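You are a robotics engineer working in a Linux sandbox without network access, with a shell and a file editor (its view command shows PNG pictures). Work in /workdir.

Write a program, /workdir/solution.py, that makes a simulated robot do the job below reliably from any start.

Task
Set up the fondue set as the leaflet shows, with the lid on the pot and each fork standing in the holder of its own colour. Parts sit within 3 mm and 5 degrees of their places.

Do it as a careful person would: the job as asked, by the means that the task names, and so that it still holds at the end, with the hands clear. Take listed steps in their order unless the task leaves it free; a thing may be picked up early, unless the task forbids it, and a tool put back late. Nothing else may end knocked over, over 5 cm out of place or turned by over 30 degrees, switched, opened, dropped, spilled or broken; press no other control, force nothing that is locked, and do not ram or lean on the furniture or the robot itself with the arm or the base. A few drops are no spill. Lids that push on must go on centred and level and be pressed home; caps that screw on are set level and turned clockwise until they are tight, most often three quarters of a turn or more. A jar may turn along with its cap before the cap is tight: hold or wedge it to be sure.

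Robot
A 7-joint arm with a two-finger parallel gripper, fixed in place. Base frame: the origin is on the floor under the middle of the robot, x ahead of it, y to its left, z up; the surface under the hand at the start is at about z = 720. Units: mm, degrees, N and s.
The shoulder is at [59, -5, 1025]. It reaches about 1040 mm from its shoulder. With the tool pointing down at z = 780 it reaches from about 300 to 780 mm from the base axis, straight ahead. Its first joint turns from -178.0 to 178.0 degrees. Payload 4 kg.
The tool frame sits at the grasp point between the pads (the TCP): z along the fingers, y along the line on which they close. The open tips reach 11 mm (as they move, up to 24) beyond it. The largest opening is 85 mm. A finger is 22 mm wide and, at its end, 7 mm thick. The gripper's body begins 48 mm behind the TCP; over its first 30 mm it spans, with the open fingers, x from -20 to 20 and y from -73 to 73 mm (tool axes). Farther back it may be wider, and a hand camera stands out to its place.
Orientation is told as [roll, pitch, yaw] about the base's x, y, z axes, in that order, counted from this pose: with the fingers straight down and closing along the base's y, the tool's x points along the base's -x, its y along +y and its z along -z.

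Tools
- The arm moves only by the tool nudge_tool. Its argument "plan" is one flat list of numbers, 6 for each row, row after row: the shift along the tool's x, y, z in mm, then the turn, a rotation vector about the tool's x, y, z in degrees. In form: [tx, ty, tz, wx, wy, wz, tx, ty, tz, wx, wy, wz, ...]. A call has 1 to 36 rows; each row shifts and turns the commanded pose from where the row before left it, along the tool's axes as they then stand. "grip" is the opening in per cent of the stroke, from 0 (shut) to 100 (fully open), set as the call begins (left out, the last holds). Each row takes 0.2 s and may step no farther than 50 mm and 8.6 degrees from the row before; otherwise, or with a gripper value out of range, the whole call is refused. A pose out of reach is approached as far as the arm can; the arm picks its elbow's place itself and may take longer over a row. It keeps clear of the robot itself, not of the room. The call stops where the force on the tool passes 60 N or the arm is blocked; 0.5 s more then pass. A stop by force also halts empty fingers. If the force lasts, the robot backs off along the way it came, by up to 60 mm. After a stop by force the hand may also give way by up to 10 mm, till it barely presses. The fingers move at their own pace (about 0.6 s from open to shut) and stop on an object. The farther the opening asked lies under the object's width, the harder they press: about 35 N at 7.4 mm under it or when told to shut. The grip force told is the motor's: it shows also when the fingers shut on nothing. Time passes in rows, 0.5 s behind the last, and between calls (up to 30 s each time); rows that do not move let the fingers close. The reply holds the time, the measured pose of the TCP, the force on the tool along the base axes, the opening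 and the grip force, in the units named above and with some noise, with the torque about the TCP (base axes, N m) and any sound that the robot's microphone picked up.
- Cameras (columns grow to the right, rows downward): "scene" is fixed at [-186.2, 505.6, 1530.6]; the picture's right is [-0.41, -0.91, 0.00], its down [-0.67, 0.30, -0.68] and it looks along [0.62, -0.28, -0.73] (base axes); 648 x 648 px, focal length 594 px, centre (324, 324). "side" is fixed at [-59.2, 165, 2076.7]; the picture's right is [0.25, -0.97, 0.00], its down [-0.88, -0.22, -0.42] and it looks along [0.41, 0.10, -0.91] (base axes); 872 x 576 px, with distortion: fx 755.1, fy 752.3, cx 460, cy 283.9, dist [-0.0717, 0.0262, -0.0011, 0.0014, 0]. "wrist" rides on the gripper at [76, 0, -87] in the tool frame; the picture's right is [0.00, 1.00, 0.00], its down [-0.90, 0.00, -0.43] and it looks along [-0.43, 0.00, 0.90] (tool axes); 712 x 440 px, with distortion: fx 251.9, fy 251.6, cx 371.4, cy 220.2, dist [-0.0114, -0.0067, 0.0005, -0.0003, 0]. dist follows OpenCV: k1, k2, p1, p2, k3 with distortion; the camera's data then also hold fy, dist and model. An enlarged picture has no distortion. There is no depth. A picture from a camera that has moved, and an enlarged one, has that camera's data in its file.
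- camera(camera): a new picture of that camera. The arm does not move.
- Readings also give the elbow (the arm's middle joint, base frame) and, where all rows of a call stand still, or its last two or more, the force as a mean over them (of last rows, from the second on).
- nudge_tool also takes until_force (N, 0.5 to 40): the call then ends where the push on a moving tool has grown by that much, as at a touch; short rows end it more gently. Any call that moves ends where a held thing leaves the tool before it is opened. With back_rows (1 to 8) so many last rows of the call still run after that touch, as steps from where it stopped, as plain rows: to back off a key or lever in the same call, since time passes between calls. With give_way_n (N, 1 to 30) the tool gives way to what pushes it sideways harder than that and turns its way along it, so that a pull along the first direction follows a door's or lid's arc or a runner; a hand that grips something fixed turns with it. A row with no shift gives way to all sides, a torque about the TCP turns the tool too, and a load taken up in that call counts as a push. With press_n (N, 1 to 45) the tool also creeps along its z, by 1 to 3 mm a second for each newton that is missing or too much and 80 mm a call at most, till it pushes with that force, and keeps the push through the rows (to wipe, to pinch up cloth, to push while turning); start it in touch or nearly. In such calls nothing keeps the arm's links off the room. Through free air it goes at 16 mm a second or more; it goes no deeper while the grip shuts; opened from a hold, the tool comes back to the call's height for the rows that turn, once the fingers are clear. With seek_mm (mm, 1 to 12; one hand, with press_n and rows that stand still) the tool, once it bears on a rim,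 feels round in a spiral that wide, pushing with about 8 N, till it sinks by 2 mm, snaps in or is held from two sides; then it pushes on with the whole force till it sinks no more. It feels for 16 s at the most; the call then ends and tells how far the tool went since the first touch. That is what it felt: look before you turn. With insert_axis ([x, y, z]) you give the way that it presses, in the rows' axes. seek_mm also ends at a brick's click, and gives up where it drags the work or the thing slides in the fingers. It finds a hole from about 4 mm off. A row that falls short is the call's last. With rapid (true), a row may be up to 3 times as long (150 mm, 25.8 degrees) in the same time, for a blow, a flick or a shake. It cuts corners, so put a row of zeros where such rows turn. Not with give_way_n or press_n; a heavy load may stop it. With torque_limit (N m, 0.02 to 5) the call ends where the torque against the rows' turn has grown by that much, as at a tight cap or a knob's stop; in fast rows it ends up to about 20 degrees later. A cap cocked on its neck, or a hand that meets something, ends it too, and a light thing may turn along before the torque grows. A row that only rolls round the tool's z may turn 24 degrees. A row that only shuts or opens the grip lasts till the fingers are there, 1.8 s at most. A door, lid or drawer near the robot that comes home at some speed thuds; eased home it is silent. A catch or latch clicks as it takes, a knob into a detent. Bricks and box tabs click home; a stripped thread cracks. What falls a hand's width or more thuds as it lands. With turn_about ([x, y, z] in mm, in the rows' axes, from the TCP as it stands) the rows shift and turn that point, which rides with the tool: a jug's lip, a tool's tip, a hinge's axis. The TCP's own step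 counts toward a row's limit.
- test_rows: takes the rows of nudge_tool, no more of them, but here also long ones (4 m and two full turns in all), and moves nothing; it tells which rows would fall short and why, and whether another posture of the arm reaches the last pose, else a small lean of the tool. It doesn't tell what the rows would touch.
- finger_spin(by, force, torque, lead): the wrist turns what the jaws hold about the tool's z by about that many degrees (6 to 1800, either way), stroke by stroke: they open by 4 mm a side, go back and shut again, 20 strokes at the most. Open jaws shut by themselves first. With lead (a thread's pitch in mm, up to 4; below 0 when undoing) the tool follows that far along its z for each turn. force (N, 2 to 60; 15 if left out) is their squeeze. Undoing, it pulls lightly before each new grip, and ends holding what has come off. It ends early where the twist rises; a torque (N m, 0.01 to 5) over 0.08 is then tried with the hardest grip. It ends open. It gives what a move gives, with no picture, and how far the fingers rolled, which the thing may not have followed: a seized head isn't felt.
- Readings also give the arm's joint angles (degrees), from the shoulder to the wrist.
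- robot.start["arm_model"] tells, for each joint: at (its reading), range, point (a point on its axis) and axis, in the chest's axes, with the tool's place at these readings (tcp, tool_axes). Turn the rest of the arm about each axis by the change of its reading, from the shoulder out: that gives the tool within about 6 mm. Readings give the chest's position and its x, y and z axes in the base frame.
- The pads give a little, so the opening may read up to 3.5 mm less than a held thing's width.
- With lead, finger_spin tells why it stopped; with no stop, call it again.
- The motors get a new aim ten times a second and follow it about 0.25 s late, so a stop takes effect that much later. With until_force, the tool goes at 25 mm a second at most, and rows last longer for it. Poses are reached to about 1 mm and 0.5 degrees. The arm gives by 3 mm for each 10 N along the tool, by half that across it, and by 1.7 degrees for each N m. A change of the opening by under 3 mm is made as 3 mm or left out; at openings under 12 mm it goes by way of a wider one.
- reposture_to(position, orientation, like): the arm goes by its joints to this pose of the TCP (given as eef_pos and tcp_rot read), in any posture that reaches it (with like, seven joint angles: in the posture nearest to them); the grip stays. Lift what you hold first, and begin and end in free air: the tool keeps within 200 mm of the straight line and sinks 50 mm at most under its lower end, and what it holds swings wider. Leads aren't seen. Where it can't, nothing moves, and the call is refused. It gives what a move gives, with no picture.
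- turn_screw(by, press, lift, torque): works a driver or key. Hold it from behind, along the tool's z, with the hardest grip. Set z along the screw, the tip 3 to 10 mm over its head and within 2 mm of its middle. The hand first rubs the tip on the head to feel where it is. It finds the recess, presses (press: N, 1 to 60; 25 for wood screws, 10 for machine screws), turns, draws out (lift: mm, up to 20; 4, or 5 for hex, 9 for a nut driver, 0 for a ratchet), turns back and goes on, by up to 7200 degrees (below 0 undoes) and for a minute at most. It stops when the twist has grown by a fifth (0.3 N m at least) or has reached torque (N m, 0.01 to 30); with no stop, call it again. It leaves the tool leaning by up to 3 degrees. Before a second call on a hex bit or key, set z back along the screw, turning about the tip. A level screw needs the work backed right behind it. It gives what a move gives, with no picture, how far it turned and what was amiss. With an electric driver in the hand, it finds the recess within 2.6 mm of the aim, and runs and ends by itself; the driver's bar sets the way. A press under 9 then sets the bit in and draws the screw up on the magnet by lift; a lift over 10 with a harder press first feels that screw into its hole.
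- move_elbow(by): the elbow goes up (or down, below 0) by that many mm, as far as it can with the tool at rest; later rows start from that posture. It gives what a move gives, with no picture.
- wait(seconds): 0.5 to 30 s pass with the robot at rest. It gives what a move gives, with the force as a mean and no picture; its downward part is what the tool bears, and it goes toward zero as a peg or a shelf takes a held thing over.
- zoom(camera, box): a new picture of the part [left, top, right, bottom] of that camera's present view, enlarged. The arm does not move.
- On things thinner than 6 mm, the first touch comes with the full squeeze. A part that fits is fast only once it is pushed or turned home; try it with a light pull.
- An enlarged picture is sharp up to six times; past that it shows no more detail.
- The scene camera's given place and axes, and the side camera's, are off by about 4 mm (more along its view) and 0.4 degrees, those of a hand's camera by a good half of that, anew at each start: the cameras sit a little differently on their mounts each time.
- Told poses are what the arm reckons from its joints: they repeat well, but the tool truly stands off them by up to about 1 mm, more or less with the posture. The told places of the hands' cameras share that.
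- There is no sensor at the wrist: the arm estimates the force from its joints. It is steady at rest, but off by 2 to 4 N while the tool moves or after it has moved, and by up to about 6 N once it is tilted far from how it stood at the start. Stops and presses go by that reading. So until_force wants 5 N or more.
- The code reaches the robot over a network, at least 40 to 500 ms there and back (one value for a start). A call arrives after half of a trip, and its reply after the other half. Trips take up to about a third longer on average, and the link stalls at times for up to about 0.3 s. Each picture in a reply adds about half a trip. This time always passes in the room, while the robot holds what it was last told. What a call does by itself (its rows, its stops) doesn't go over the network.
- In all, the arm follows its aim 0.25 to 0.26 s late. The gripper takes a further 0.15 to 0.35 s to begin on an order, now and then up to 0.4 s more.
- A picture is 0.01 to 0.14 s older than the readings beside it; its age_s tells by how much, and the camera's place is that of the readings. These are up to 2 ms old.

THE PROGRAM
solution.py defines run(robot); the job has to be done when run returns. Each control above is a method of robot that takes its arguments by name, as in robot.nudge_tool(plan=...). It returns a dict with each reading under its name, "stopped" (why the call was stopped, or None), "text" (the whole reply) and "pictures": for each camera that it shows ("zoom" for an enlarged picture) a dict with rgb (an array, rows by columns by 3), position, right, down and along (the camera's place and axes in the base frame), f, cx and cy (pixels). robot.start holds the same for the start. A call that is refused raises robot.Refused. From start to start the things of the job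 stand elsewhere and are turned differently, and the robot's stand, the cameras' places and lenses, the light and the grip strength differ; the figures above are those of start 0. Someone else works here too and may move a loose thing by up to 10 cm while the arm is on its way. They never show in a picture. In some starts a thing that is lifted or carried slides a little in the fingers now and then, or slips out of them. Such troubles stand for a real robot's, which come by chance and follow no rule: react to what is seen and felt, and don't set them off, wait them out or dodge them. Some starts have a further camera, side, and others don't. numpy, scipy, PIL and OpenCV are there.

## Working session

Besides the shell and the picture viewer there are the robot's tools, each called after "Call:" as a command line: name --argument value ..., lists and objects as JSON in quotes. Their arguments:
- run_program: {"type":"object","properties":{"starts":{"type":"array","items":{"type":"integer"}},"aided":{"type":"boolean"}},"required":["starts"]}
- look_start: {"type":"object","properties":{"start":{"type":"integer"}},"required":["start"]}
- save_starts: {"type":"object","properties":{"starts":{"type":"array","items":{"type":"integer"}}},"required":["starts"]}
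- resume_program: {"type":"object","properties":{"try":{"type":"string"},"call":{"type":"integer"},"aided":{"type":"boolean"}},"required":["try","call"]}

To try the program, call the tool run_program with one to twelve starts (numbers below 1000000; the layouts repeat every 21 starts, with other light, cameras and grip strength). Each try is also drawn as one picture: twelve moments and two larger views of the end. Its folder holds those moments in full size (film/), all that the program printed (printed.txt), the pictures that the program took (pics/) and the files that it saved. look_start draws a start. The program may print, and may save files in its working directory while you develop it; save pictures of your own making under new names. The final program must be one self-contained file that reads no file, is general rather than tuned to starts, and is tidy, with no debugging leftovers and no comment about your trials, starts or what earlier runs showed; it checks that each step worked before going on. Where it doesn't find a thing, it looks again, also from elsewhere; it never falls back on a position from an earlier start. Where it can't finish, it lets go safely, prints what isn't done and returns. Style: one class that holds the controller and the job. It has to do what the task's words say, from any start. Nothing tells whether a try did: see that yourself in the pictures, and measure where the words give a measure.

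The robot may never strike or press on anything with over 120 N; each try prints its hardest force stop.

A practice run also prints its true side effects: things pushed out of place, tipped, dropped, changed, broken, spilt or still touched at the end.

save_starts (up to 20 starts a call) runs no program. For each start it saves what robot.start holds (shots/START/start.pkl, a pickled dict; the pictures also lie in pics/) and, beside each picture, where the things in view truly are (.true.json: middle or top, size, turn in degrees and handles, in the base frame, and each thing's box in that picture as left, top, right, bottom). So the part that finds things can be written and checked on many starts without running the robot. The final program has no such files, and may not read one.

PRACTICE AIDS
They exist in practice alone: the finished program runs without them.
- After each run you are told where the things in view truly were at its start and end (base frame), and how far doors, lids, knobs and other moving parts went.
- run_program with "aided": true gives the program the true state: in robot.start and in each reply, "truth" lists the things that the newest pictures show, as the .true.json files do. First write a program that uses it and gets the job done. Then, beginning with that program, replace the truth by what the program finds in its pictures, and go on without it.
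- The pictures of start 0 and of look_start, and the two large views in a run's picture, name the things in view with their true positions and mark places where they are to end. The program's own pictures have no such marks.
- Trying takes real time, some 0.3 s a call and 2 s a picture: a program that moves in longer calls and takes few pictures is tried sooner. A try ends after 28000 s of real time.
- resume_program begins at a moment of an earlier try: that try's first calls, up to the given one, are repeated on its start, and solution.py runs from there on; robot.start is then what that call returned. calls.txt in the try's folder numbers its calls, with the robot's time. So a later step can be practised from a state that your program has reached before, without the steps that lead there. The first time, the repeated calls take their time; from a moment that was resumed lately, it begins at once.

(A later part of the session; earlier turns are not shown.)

Call:
run_program --starts '[185,186,187,188,189,190,191,192,193,194,195,196]' --aided false

```text
start 185: the program ran to its end; ended at 721 s after 382 calls; force stops 0; side effects: none; picture: runs/057_start185/film.png
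truly, at the start (base frame, mm): fondue stand base middle [549.0, 245.0, 749.0], turned -45.0 degrees; burner cup middle [360.0, 202.0, 734.0], turned 36.0 degrees; fuel tin middle [435.0, 98.0, 738.0], turned -37.0 degrees; flame collar middle [524.0, 39.0, 728.0], turned 131.0 degrees; bowed leg middle [524.0, 537.0, 781.0], turned 40.0 degrees; bowed leg middle [557.0, 497.0, 781.0], turned 40.0 degrees; bowed leg middle [591.0, 458.0, 781.0], turned 40.0 degrees; pot ring middle [415.0, 411.0, 725.0], turned -28.0 degrees; fondue pot middle [829.0, 79.0, 751.0], turned -48.0 degrees; pot lid middle [656.0, -13.0, 740.0], turned 41.0 degrees; red fondue fork middle [285.0, 335.0, 808.0], turned -38.0 degrees; yellow fondue fork middle [224.0, 326.0, 808.0], turned -38.0 degrees; green fondue fork middle [319.0, 308.0, 808.0], turned -38.0 degrees; blue fondue fork middle [258.0, 300.0, 808.0], turned -38.0 degrees; white fondue fork middle [292.0, 274.0, 808.0], turned -38.0 degrees; orange fondue fork middle [251.0, 361.0, 808.0], turned -38.0 degrees
truly, at the end (base frame, mm): fondue stand base middle [549.0, 245.0, 749.0], turned -45.0 degrees; burner cup middle [550.0, 246.0, 743.0], turned 47.0 degrees; fuel tin middle [550.0, 245.0, 751.0], turned 38.0 degrees; flame collar middle [549.0, 245.0, 765.0], turned 165.0 degrees; bowed leg middle [499.0, 195.0, 778.0], turned -135.0 degrees; bowed leg middle [531.0, 314.0, 778.0], turned 105.0 degrees; bowed leg middle [619.0, 227.0, 778.0], turned -15.0 degrees; pot ring middle [544.0, 239.0, 819.0], turned -45.0 degrees; fondue pot middle [550.0, 244.0, 849.0], turned 45.0 degrees; pot lid middle [550.0, 245.0, 894.0], turned 70.0 degrees; red fondue fork middle [477.0, 318.0, 811.0], turned 179.0 degrees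; yellow fondue fork middle [454.0, 280.0, 811.0], turned -30.0 degrees; green fondue fork middle [451.0, 234.0, 811.0], turned 46.0 degrees; blue fondue fork middle [543.0, 141.0, 811.0], turned -135.0 degrees; white fondue fork middle [581.0, 150.0, 811.0], turned -90.0 degrees; orange fondue fork middle [623.0, 170.0, 811.0], turned -142.0 degrees
The fondue set is set up.

start 186: the program ran to its end; ended at 655 s after 326 calls; force stops 0; side effects: none; picture: runs/057_start186/film.png
truly, at the start (base frame, mm): fondue stand base middle [527.0, 241.0, 749.0], turned -48.0 degrees; burner cup middle [309.0, 211.0, 734.0], turned -154.0 degrees; fuel tin middle [362.0, 144.0, 738.0], turned -38.0 degrees; flame collar middle [397.0, 64.0, 728.0], turned -45.0 degrees; bowed leg middle [438.0, 575.0, 781.0], turned 39.0 degrees; bowed leg middle [470.0, 534.0, 781.0], turned 39.0 degrees; bowed leg middle [503.0, 494.0, 781.0], turned 39.0 degrees; pot ring middle [362.0, 426.0, 725.0], turned -142.0 degrees; fondue pot middle [757.0, 60.0, 751.0], turned 152.0 degrees; pot lid middle [578.0, -39.0, 740.0], turned 0.0 degrees; red fondue fork middle [242.0, 334.0, 808.0], turned -49.0 degrees; yellow fondue fork middle [180.0, 338.0, 808.0], turned -49.0 degrees; green fondue fork middle [270.0, 302.0, 808.0], turned -49.0 degrees; blue fondue fork middle [208.0, 305.0, 808.0], turned -49.0 degrees; white fondue fork middle [237.0, 273.0, 808.0], turned -49.0 degrees; orange fondue fork middle [213.0, 367.0, 808.0], turned -49.0 degrees
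truly, at the end (base frame, mm): fondue stand base middle [527.0, 241.0, 749.0], turned -48.0 degrees; burner cup middle [528.0, 242.0, 743.0], turned -141.0 degrees; fuel tin middle [528.0, 241.0, 751.0], turned -26.0 degrees; flame collar middle [527.0, 241.0, 765.0], turned -48.0 degrees; bowed leg middle [474.0, 194.0, 778.0], turned -138.0 degrees; bowed leg middle [512.0, 311.0, 778.0], turned 102.0 degrees; bowed leg middle [595.0, 219.0, 778.0], turned -18.0 degrees; pot ring middle [526.0, 250.0, 819.0], turned -168.0 degrees; fondue pot middle [527.0, 240.0, 849.0], turned -136.0 degrees; pot lid middle [527.0, 240.0, 894.0], turned 27.0 degrees; red fondue fork middle [457.0, 317.0, 812.0], turned 176.0 degrees; yellow fondue fork middle [435.0, 278.0, 812.0], turned -49.0 degrees; green fondue fork middle [425.0, 237.0, 811.0], turned -137.0 degrees; blue fondue fork middle [512.0, 141.0, 811.0], turned 57.0 degrees; white fondue fork middle [558.0, 144.0, 811.0], turned 82.0 degrees; orange fondue fork middle [596.0, 168.0, 812.0], turned -93.0 degrees
The fondue set is set up.

start 187: the program ran to its end; ended at 535 s after 313 calls; force stops 0; side effects: none; picture: runs/057_start187/film.png
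truly, at the start (base frame, mm): fondue stand base middle [549.0, 245.0, 749.0], turned -45.0 degrees; burner cup middle [316.0, 204.0, 734.0], turned 137.0 degrees; fuel tin middle [412.0, 120.0, 738.0], turned 32.0 degrees; flame collar middle [500.0, 46.0, 728.0], turned -43.0 degrees; bowed leg middle [511.0, 546.0, 781.0], turned 48.0 degrees; bowed leg middle [550.0, 511.0, 781.0], turned 48.0 degrees; bowed leg middle [588.0, 477.0, 781.0], turned 48.0 degrees; pot ring middle [413.0, 413.0, 725.0], turned -23.0 degrees; fondue pot middle [819.0, 85.0, 751.0], turned -19.0 degrees; pot lid middle [656.0, -48.0, 740.0], turned -178.0 degrees; red fondue fork middle [324.0, 338.0, 808.0], turned -45.0 degrees; yellow fondue fork middle [263.0, 338.0, 808.0], turned -45.0 degrees; green fondue fork middle [355.0, 308.0, 808.0], turned -45.0 degrees; blue fondue fork middle [293.0, 307.0, 808.0], turned -45.0 degrees; white fondue fork middle [324.0, 277.0, 808.0], turned -45.0 degrees; orange fondue fork middle [294.0, 369.0, 808.0], turned -45.0 degrees
truly, at the end (base frame, mm): fondue stand base middle [549.0, 245.0, 749.0], turned -45.0 degrees; burner cup middle [550.0, 246.0, 743.0], turned -163.0 degrees; fuel tin middle [551.0, 246.0, 751.0], turned 137.0 degrees; flame collar middle [550.0, 246.0, 765.0], turned 15.0 degrees; bowed leg middle [499.0, 195.0, 778.0], turned -135.0 degrees; bowed leg middle [531.0, 314.0, 778.0], turned 105.0 degrees; bowed leg middle [618.0, 227.0, 778.0], turned -15.0 degrees; pot ring middle [543.0, 239.0, 819.0], turned -45.0 degrees; fondue pot middle [548.0, 245.0, 849.0], turned 45.0 degrees; pot lid middle [550.0, 245.0, 894.0], turned -148.0 degrees; red fondue fork middle [478.0, 318.0, 811.0], turned -1.0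 degrees; yellow fondue fork middle [450.0, 279.0, 812.0], turned -74.0 degrees; green fondue fork middle [445.0, 234.0, 812.0], turned -135.0 degrees; blue fondue fork middle [543.0, 146.0, 812.0], turned -136.0 degrees; white fondue fork middle [584.0, 152.0, 812.0], turned 104.0 degrees; orange fondue fork middle [625.0, 172.0, 812.0], turned -94.0 degrees
The fondue set is set up.

start 188: the program ran to its end; ended at 602 s after 332 calls; force stops 0; side effects: none; picture: runs/057_start188/film.png
truly, at the start (base frame, mm): fondue stand base middle [514.0, 281.0, 749.0], turned -45.0 degrees; burner cup middle [395.0, 162.0, 734.0], turned -168.0 degrees; fuel tin middle [648.0, 405.0, 738.0], turned -114.0 degrees; flame collar middle [471.0, 79.0, 728.0], turned -62.0 degrees; bowed leg middle [533.0, 543.0, 781.0], turned 44.0 degrees; bowed leg middle [569.0, 506.0, 781.0], turned 44.0 degrees; bowed leg middle [605.0, 468.0, 781.0], turned 44.0 degrees; pot ring middle [381.0, 449.0, 725.0], turned -27.0 degrees; fondue pot middle [767.0, 225.0, 751.0], turned 46.0 degrees; pot lid middle [675.0, 50.0, 740.0], turned -63.0 degrees; red fondue fork middle [285.0, 363.0, 808.0], turned -36.0 degrees; yellow fondue fork middle [224.0, 353.0, 808.0], turned -36.0 degrees; green fondue fork middle [319.0, 338.0, 808.0], turned -36.0 degrees; blue fondue fork middle [259.0, 327.0, 808.0], turned -36.0 degrees; white fondue fork middle [293.0, 302.0, 808.0], turned -36.0 degrees; orange fondue fork middle [250.0, 388.0, 808.0], turned -36.0 degrees
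truly, at the end (base frame, mm): fondue stand base middle [514.0, 281.0, 749.0], turned -45.0 degrees; burner cup middle [515.0, 281.0, 743.0], turned -153.0 degrees; fuel tin middle [514.0, 280.0, 751.0], turned -99.0 degrees; flame collar middle [515.0, 279.0, 765.0], turned -45.0 degrees; bowed leg middle [464.0, 230.0, 778.0], turned -135.0 degrees; bowed leg middle [496.0, 350.0, 778.0], turned 105.0 degrees; bowed leg middle [583.0, 263.0, 778.0], turned -15.0 degrees; pot ring middle [508.0, 274.0, 819.0], turned -45.0 degrees; fondue pot middle [514.0, 281.0, 849.0], turned 45.0 degrees; pot lid middle [515.0, 281.0, 894.0], turned -33.0 degrees; red fondue fork middle [443.0, 353.0, 811.0], turned 0.0 degrees; yellow fondue fork middle [418.0, 318.0, 812.0], turned -75.0 degrees; green fondue fork middle [412.0, 271.0, 811.0], turned 45.0 degrees; blue fondue fork middle [508.0, 182.0, 812.0], turned -135.0 degrees; white fondue fork middle [549.0, 185.0, 811.0], turned -61.0 degrees; orange fondue fork middle [586.0, 209.0, 811.0], turned -90.0 degrees
The fondue set is set up.

start 189: the program ran to its end; ended at 597 s after 329 calls; force stops 0; side effects: none; picture: runs/057_start189/film.png
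truly, at the start (base frame, mm): fondue stand base middle [479.0, 316.0, 749.0], turned -45.0 degrees; burner cup middle [179.0, 298.0, 734.0], turned -131.0 degrees; fuel tin middle [272.0, 278.0, 738.0], turned -45.0 degrees; flame collar middle [386.0, 113.0, 728.0], turned 76.0 degrees; bowed leg middle [443.0, 624.0, 781.0], turned 40.0 degrees; bowed leg middle [476.0, 584.0, 781.0], turned 40.0 degrees; bowed leg middle [510.0, 545.0, 781.0], turned 40.0 degrees; pot ring middle [342.0, 484.0, 725.0], turned -23.0 degrees; fondue pot middle [706.0, 185.0, 751.0], turned 53.0 degrees; pot lid middle [563.0, 28.0, 740.0], turned -28.0 degrees; red fondue fork middle [242.0, 407.0, 808.0], turned -45.0 degrees; yellow fondue fork middle [181.0, 407.0, 808.0], turned -45.0 degrees; green fondue fork middle [272.0, 377.0, 808.0], turned -45.0 degrees; blue fondue fork middle [211.0, 376.0, 808.0], turned -45.0 degrees; white fondue fork middle [241.0, 346.0, 808.0], turned -45.0 degrees; orange fondue fork middle [212.0, 438.0, 808.0], turned -45.0 degrees
truly, at the end (base frame, mm): fondue stand base middle [479.0, 316.0, 749.0], turned -45.0 degrees; burner cup middle [479.0, 316.0, 743.0], turned -176.0 degrees; fuel tin middle [479.0, 315.0, 751.0], turned 104.0 degrees; flame collar middle [479.0, 315.0, 765.0], turned 105.0 degrees; bowed leg middle [428.0, 266.0, 778.0], turned -135.0 degrees; bowed leg middle [461.0, 385.0, 778.0], turned 105.0 degrees; bowed leg middle [548.0, 297.0, 778.0], turned -15.0 degrees; pot ring middle [472.0, 310.0, 819.0], turned -45.0 degrees; fondue pot middle [479.0, 316.0, 849.0], turned 45.0 degrees; pot lid middle [479.0, 316.0, 894.0], turned 2.0 degrees; red fondue fork middle [407.0, 387.0, 811.0], turned 0.0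 degrees; yellow fondue fork middle [379.0, 351.0, 811.0], turned -91.0 degrees; green fondue fork middle [377.0, 308.0, 811.0], turned -135.0 degrees; blue fondue fork middle [468.0, 218.0, 812.0], turned 180.0 degrees; white fondue fork middle [511.0, 217.0, 812.0], turned -75.0 degrees; orange fondue fork middle [551.0, 244.0, 811.0], turned -104.0 degrees
The fondue set is set up.

start 190: the program ran to its end; ended at 583 s after 314 calls; force stops 0; side effects: none; picture: runs/057_start190/film.png
truly, at the start (base frame, mm): fondue stand base middle [514.0, 351.0, 749.0], turned -45.0 degrees; burner cup middle [295.0, 300.0, 734.0], turned 89.0 degrees; fuel tin middle [331.0, 211.0, 738.0], turned -9.0 degrees; flame collar middle [473.0, 141.0, 728.0], turned -23.0 degrees; bowed leg middle [498.0, 661.0, 781.0], turned 43.0 degrees; bowed leg middle [533.0, 622.0, 781.0], turned 43.0 degrees; bowed leg middle [569.0, 584.0, 781.0], turned 43.0 degrees; pot ring middle [378.0, 519.0, 725.0], turned -23.0 degrees; fondue pot middle [696.0, 199.0, 751.0], turned -48.0 degrees; pot lid middle [601.0, 59.0, 740.0], turned -53.0 degrees; red fondue fork middle [246.0, 436.0, 808.0], turned -49.0 degrees; yellow fondue fork middle [185.0, 439.0, 808.0], turned -49.0 degrees; green fondue fork middle [275.0, 404.0, 808.0], turned -49.0 degrees; blue fondue fork middle [213.0, 407.0, 808.0], turned -49.0 degrees; white fondue fork middle [242.0, 375.0, 808.0], turned -49.0 degrees; orange fondue fork middle [218.0, 468.0, 808.0], turned -49.0 degrees
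truly, at the end (base frame, mm): fondue stand base middle [514.0, 351.0, 749.0], turned -45.0 degrees; burner cup middle [514.0, 352.0, 743.0], turned 149.0 degrees; fuel tin middle [514.0, 351.0, 751.0], turned 50.0 degrees; flame collar middle [514.0, 351.0, 765.0], turned -15.0 degrees; bowed leg middle [464.0, 301.0, 778.0], turned -135.0 degrees; bowed leg middle [495.0, 421.0, 778.0], turned 105.0 degrees; bowed leg middle [583.0, 333.0, 778.0], turned -15.0 degrees; pot ring middle [508.0, 346.0, 819.0], turned -45.0 degrees; fondue pot middle [514.0, 352.0, 849.0], turned 45.0 degrees; pot lid middle [514.0, 352.0, 894.0], turned -8.0 degrees; red fondue fork middle [442.0, 427.0, 811.0], turned -180.0 degrees; yellow fondue fork middle [422.0, 387.0, 811.0], turned -90.0 degrees; green fondue fork middle [409.0, 341.0, 812.0], turned 46.0 degrees; blue fondue fork middle [509.0, 251.0, 812.0], turned 59.0 degrees; white fondue fork middle [552.0, 256.0, 811.0], turned -76.0 degrees; orange fondue fork middle [590.0, 279.0, 811.0], turned -91.0 degrees
The fondue set is set up.

start 191: the program ran to its end; ended at 586 s after 323 calls; force stops 0; side effects: none; picture: runs/057_start191/film.png
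truly, at the start (base frame, mm): fondue stand base middle [534.0, 248.0, 749.0], turned -43.0 degrees; burner cup middle [357.0, 165.0, 734.0], turned -132.0 degrees; fuel tin middle [420.0, 117.0, 738.0], turned -38.0 degrees; flame collar middle [450.0, 40.0, 728.0], turned -139.0 degrees; bowed leg middle [491.0, 570.0, 781.0], turned 43.0 degrees; bowed leg middle [527.0, 532.0, 781.0], turned 43.0 degrees; bowed leg middle [563.0, 494.0, 781.0], turned 43.0 degrees; pot ring middle [397.0, 458.0, 725.0], turned -47.0 degrees; fondue pot middle [798.0, 126.0, 751.0], turned -37.0 degrees; pot lid middle [686.0, -20.0, 740.0], turned -64.0 degrees; red fondue fork middle [288.0, 337.0, 808.0], turned -43.0 degrees; yellow fondue fork middle [227.0, 334.0, 808.0], turned -43.0 degrees; green fondue fork middle [319.0, 308.0, 808.0], turned -43.0 degrees; blue fondue fork middle [258.0, 305.0, 808.0], turned -43.0 degrees; white fondue fork middle [289.0, 276.0, 808.0], turned -43.0 degrees; orange fondue fork middle [256.0, 366.0, 808.0], turned -43.0 degrees
truly, at the end (base frame, mm): fondue stand base middle [534.0, 248.0, 749.0], turned -43.0 degrees; burner cup middle [534.0, 248.0, 743.0], turned -84.0 degrees; fuel tin middle [533.0, 248.0, 751.0], turned 8.0 degrees; flame collar middle [534.0, 248.0, 765.0], turned -13.0 degrees; bowed leg middle [485.0, 195.0, 778.0], turned -133.0 degrees; bowed leg middle [513.0, 316.0, 778.0], turned 107.0 degrees; bowed leg middle [603.0, 231.0, 778.0], turned -13.0 degrees; pot ring middle [528.0, 241.0, 819.0], turned -43.0 degrees; fondue pot middle [534.0, 248.0, 849.0], turned 46.0 degrees; pot lid middle [534.0, 248.0, 894.0], turned -31.0 degrees; red fondue fork middle [459.0, 318.0, 811.0], turned -178.0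 degrees; yellow fondue fork middle [441.0, 281.0, 811.0], turned -58.0 degrees; green fondue fork middle [431.0, 239.0, 812.0], turned -134.0 degrees; blue fondue fork middle [528.0, 146.0, 811.0], turned -134.0 degrees; white fondue fork middle [571.0, 153.0, 811.0], turned 122.0 degrees; orange fondue fork middle [605.0, 176.0, 812.0], turned -88.0 degrees
The fondue set is set up.

start 192: the program ran to its end; ended at 596 s after 307 calls; force stops 0; side effects: none; picture: runs/057_start192/film.png
truly, at the start (base frame, mm): fondue stand base middle [479.0, 316.0, 749.0], turned -45.0 degrees; burner cup middle [277.0, 271.0, 734.0], turned 41.0 degrees; fuel tin middle [347.0, 201.0, 738.0], turned -62.0 degrees; flame collar middle [423.0, 109.0, 728.0], turned -172.0 degrees; bowed leg middle [475.0, 590.0, 781.0], turned 39.0 degrees; bowed leg middle [507.0, 550.0, 781.0], turned 39.0 degrees; bowed leg middle [540.0, 509.0, 781.0], turned 39.0 degrees; pot ring middle [342.0, 484.0, 725.0], turned -23.0 degrees; fondue pot middle [746.0, 219.0, 751.0], turned 172.0 degrees; pot lid middle [609.0, 45.0, 740.0], turned 94.0 degrees; red fondue fork middle [245.0, 398.0, 808.0], turned -54.0 degrees; yellow fondue fork middle [184.0, 407.0, 808.0], turned -54.0 degrees; green fondue fork middle [270.0, 364.0, 808.0], turned -54.0 degrees; blue fondue fork middle [210.0, 372.0, 808.0], turned -54.0 degrees; white fondue fork middle [235.0, 338.0, 808.0], turned -54.0 degrees; orange fondue fork middle [219.0, 433.0, 808.0], turned -54.0 degrees
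truly, at the end (base frame, mm): fondue stand base middle [479.0, 316.0, 749.0], turned -45.0 degrees; burner cup middle [480.0, 316.0, 743.0], turned 57.0 degrees; fuel tin middle [479.0, 316.0, 751.0], turned -31.0 degrees; flame collar middle [479.0, 316.0, 765.0], turned -165.0 degrees; bowed leg middle [428.0, 266.0, 778.0], turned -135.0 degrees; bowed leg middle [460.0, 385.0, 778.0], turned 105.0 degrees; bowed leg middle [547.0, 298.0, 778.0], turned -15.0 degrees; pot ring middle [473.0, 310.0, 819.0], turned -45.0 degrees; fondue pot middle [479.0, 316.0, 849.0], turned -135.0 degrees; pot lid middle [480.0, 316.0, 894.0], turned 125.0 degrees; red fondue fork middle [407.0, 388.0, 811.0], turned 0.0 degrees; yellow fondue fork middle [386.0, 353.0, 811.0], turned -45.0 degrees; green fondue fork middle [379.0, 308.0, 812.0], turned -135.0 degrees; blue fondue fork middle [469.0, 211.0, 812.0], turned -135.0 degrees; white fondue fork middle [515.0, 217.0, 812.0], turned 120.0 degrees; orange fondue fork middle [551.0, 243.0, 811.0], turned -90.0 degrees
The fondue set is set up.

start 193: the program ran to its end; ended at 581 s after 316 calls; force stops 0; side effects: none; picture: runs/057_start193/film.png
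truly, at the start (base frame, mm): fondue stand base middle [534.0, 342.0, 749.0], turned -46.0 degrees; burner cup middle [310.0, 299.0, 734.0], turned -54.0 degrees; fuel tin middle [396.0, 210.0, 738.0], turned -13.0 degrees; flame collar middle [474.0, 166.0, 728.0], turned -42.0 degrees; bowed leg middle [501.0, 658.0, 781.0], turned 42.0 degrees; bowed leg middle [536.0, 619.0, 781.0], turned 42.0 degrees; bowed leg middle [571.0, 581.0, 781.0], turned 42.0 degrees; pot ring middle [378.0, 519.0, 725.0], turned -23.0 degrees; fondue pot middle [773.0, 173.0, 751.0], turned -143.0 degrees; pot lid middle [590.0, 56.0, 740.0], turned -14.0 degrees; red fondue fork middle [256.0, 462.0, 808.0], turned -44.0 degrees; yellow fondue fork middle [194.0, 461.0, 808.0], turned -44.0 degrees; green fondue fork middle [286.0, 432.0, 808.0], turned -44.0 degrees; blue fondue fork middle [225.0, 431.0, 808.0], turned -44.0 degrees; white fondue fork middle [256.0, 401.0, 808.0], turned -44.0 degrees; orange fondue fork middle [225.0, 492.0, 808.0], turned -44.0 degrees
truly, at the end (base frame, mm): fondue stand base middle [534.0, 342.0, 749.0], turned -46.0 degrees; burner cup middle [535.0, 342.0, 743.0], turned -115.0 degrees; fuel tin middle [534.0, 343.0, 751.0], turned -14.0 degrees; flame collar middle [535.0, 343.0, 765.0], turned -47.0 degrees; bowed leg middle [483.0, 293.0, 778.0], turned -137.0 degrees; bowed leg middle [518.0, 411.0, 778.0], turned 104.0 degrees; bowed leg middle [603.0, 322.0, 778.0], turned -16.0 degrees; pot ring middle [542.0, 340.0, 819.0], turned 73.0 degrees; fondue pot middle [534.0, 342.0, 849.0], turned -136.0 degrees; pot lid middle [535.0, 342.0, 894.0], turned 15.0 degrees; red fondue fork middle [463.0, 412.0, 811.0], turned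 -2.0 degrees; yellow fondue fork middle [443.0, 379.0, 811.0], turned -92.0 degrees; green fondue fork middle [429.0, 338.0, 811.0], turned -137.0 degrees; blue fondue fork middle [522.0, 241.0, 811.0], turned -137.0 degrees; white fondue fork middle [566.0, 247.0, 812.0], turned 104.0 degrees; orange fondue fork middle [601.0, 267.0, 812.0], turned -92.0 degrees
The fondue set is set up.

start 194: the program ran to its end; ended at 679 s after 313 calls; force stops 0; side effects: none; picture: runs/057_start194/film.png
truly, at the start (base frame, mm): fondue stand base middle [546.0, 202.0, 749.0], turned -45.0 degrees; burner cup middle [366.0, 140.0, 734.0], turned -49.0 degrees; fuel tin middle [406.0, 84.0, 738.0], turned 48.0 degrees; flame collar middle [470.0, 4.0, 728.0], turned -74.0 degrees; bowed leg middle [439.0, 551.0, 781.0], turned 55.0 degrees; bowed leg middle [482.0, 522.0, 781.0], turned 55.0 degrees; bowed leg middle [525.0, 493.0, 781.0], turned 55.0 degrees; pot ring middle [375.0, 387.0, 725.0], turned -20.0 degrees; fondue pot middle [761.0, 91.0, 751.0], turned -51.0 degrees; pot lid middle [640.0, -96.0, 740.0], turned 155.0 degrees; red fondue fork middle [260.0, 291.0, 808.0], turned -26.0 degrees; yellow fondue fork middle [202.0, 271.0, 808.0], turned -26.0 degrees; green fondue fork middle [298.0, 272.0, 808.0], turned -26.0 degrees; blue fondue fork middle [240.0, 252.0, 808.0], turned -26.0 degrees; white fondue fork middle [279.0, 233.0, 808.0], turned -26.0 degrees; orange fondue fork middle [221.0, 310.0, 808.0], turned -26.0 degrees
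truly, at the end (base frame, mm): fondue stand base middle [546.0, 202.0, 749.0], turned -45.0 degrees; burner cup middle [546.0, 202.0, 743.0], turned -108.0 degrees; fuel tin middle [545.0, 201.0, 751.0], turned 79.0 degrees; flame collar middle [545.0, 201.0, 765.0], turned -45.0 degrees; bowed leg middle [496.0, 152.0, 778.0], turned -135.0 degrees; bowed leg middle [527.0, 271.0, 778.0], turned 105.0 degrees; bowed leg middle [615.0, 184.0, 778.0], turned -15.0 degrees; pot ring middle [540.0, 196.0, 819.0], turned -45.0 degrees; fondue pot middle [546.0, 202.0, 849.0], turned 45.0 degrees; pot lid middle [546.0, 202.0, 894.0], turned -174.0 degrees; red fondue fork middle [473.0, 274.0, 811.0], turned -97.0 degrees; yellow fondue fork middle [452.0, 240.0, 811.0], turned -29.0 degrees; green fondue fork middle [442.0, 195.0, 811.0], turned -135.0 degrees; blue fondue fork middle [538.0, 101.0, 811.0], turned 60.0 degrees; white fondue fork middle [582.0, 107.0, 811.0], turned 89.0 degrees; orange fondue fork middle [615.0, 130.0, 811.0], turned -90.0 degrees
The fondue set is set up.

start 195: the program ran to its end; ended at 611 s after 329 calls; force stops 0; side effects: none; picture: runs/057_start195/film.png
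truly, at the start (base frame, mm): fondue stand base middle [471.0, 225.0, 749.0], turned -42.0 degrees; burner cup middle [265.0, 183.0, 734.0], turned -67.0 degrees; fuel tin middle [346.0, 108.0, 738.0], turned -20.0 degrees; flame collar middle [419.0, 33.0, 728.0], turned -46.0 degrees; bowed leg middle [413.0, 568.0, 781.0], turned 42.0 degrees; bowed leg middle [447.0, 529.0, 781.0], turned 42.0 degrees; bowed leg middle [482.0, 490.0, 781.0], turned 42.0 degrees; pot ring middle [342.0, 413.0, 725.0], turned -23.0 degrees; fondue pot middle [703.0, 118.0, 751.0], turned 121.0 degrees; pot lid middle [573.0, -21.0, 740.0], turned -56.0 degrees; red fondue fork middle [254.0, 338.0, 808.0], turned -45.0 degrees; yellow fondue fork middle [192.0, 338.0, 808.0], turned -45.0 degrees; green fondue fork middle [284.0, 308.0, 808.0], turned -45.0 degrees; blue fondue fork middle [222.0, 307.0, 808.0], turned -45.0 degrees; white fondue fork middle [253.0, 277.0, 808.0], turned -45.0 degrees; orange fondue fork middle [223.0, 369.0, 808.0], turned -45.0 degrees
truly, at the end (base frame, mm): fondue stand base middle [471.0, 225.0, 749.0], turned -42.0 degrees; burner cup middle [472.0, 225.0, 743.0], turned -49.0 degrees; fuel tin middle [472.0, 225.0, 751.0], turned 12.0 degrees; flame collar middle [472.0, 224.0, 765.0], turned -12.0 degrees; bowed leg middle [423.0, 172.0, 778.0], turned -132.0 degrees; bowed leg middle [450.0, 293.0, 778.0], turned 107.0 degrees; bowed leg middle [541.0, 209.0, 778.0], turned -13.0 degrees; pot ring middle [465.0, 218.0, 819.0], turned -43.0 degrees; fondue pot middle [471.0, 225.0, 849.0], turned -132.0 degrees; pot lid middle [472.0, 225.0, 894.0], turned -26.0 degrees; red fondue fork middle [396.0, 297.0, 811.0], turned 2.0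 degrees; yellow fondue fork middle [375.0, 256.0, 812.0], turned -179.0 degrees; green fondue fork middle [372.0, 209.0, 811.0], turned -133.0 degrees; blue fondue fork middle [470.0, 121.0, 811.0], turned 61.0 degrees; white fondue fork middle [510.0, 134.0, 812.0], turned 92.0 degrees; orange fondue fork middle [550.0, 156.0, 811.0], turned -88.0 degrees
The fondue set is set up.

start 196: the program ran to its end; ended at 677 s after 350 calls; force stops 0; side effects: none; picture: runs/057_start196/film.png
truly, at the start (base frame, mm): fondue stand base middle [479.0, 316.0, 749.0], turned -45.0 degrees; burner cup middle [289.0, 244.0, 734.0], turned -52.0 degrees; fuel tin middle [376.0, 135.0, 738.0], turned 142.0 degrees; flame collar middle [436.0, 83.0, 728.0], turned -126.0 degrees; bowed leg middle [454.0, 616.0, 781.0], turned 50.0 degrees; bowed leg middle [494.0, 583.0, 781.0], turned 50.0 degrees; bowed leg middle [534.0, 550.0, 781.0], turned 50.0 degrees; pot ring middle [344.0, 486.0, 725.0], turned -28.0 degrees; fondue pot middle [720.0, 216.0, 751.0], turned -64.0 degrees; pot lid middle [569.0, 119.0, 740.0], turned -46.0 degrees; red fondue fork middle [234.0, 403.0, 808.0], turned -52.0 degrees; yellow fondue fork middle [173.0, 410.0, 808.0], turned -52.0 degrees; green fondue fork middle [260.0, 369.0, 808.0], turned -52.0 degrees; blue fondue fork middle [199.0, 376.0, 808.0], turned -52.0 degrees; white fondue fork middle [225.0, 342.0, 808.0], turned -52.0 degrees; orange fondue fork middle [207.0, 437.0, 808.0], turned -52.0 degrees
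truly, at the end (base frame, mm): fondue stand base middle [479.0, 316.0, 749.0], turned -45.0 degrees; burner cup middle [479.0, 317.0, 743.0], turned -112.0 degrees; fuel tin middle [478.0, 316.0, 751.0], turned 172.0 degrees; flame collar middle [479.0, 316.0, 765.0], turned -105.0 degrees; bowed leg middle [428.0, 266.0, 778.0], turned -135.0 degrees; bowed leg middle [460.0, 385.0, 778.0], turned 105.0 degrees; bowed leg middle [548.0, 298.0, 778.0], turned -15.0 degrees; pot ring middle [473.0, 310.0, 819.0], turned -45.0 degrees; fondue pot middle [479.0, 316.0, 849.0], turned 44.0 degrees; pot lid middle [478.0, 316.0, 894.0], turned -37.0 degrees; red fondue fork middle [407.0, 387.0, 811.0], turned 0.0 degrees; yellow fondue fork middle [379.0, 351.0, 812.0], turned -46.0 degrees; green fondue fork middle [380.0, 310.0, 812.0], turned -135.0 degrees; blue fondue fork middle [469.0, 214.0, 812.0], turned -136.0 degrees; white fondue fork middle [511.0, 219.0, 812.0], turned -59.0 degrees; orange fondue fork middle [555.0, 242.0, 811.0], turned -116.0 degrees
The fondue set is set up.
```

```bash
cd /workdir && cmp solution.py final_v3.py && echo same && for s in $(seq 185 196); do echo "== $s: $(tr '\n' '|' < runs/057_start$s/printed.txt)"; grep -ciE "thud|left the tool|leaves|slip" runs/057_start$s/calls.txt; done; ls runs/057_start185 runs/057_start185/film; head -5 runs/057_start185/calls.txt
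```

```text
same
== 185: The fondue set is set up.|
0
== 186: The fondue set is set up.|
0
== 187: The fondue set is set up.|
0
== 188: The fondue set is set up.|
0
== 189: The fondue set is set up.|
0
== 190: The fondue set is set up.|
0
== 191: The fondue set is set up.|
0
== 192: The fondue set is set up.|
0
== 193: The fondue set is set up.|
0
== 194: The fondue set is set up.|
0
== 195: The fondue set is set up.|
0
== 196: The fondue set is set up.|
0
runs/057_start185:
calls.txt
film
film.png
pics
printed.txt
solution.py

runs/057_start185/film:
00_0s.png
01_38s.png
02_77s.png
03_109s.png
04_144s.png
05_185s.png
06_232s.png
07_290s.png
08_362s.png
09_476s.png
10_589s.png
11_721s.png
1 1.3 s nudge_tool
2 2.7 s nudge_tool
3 10.5 s reposture_to
4 13.0 s nudge_tool
5 13.1 s camera
```

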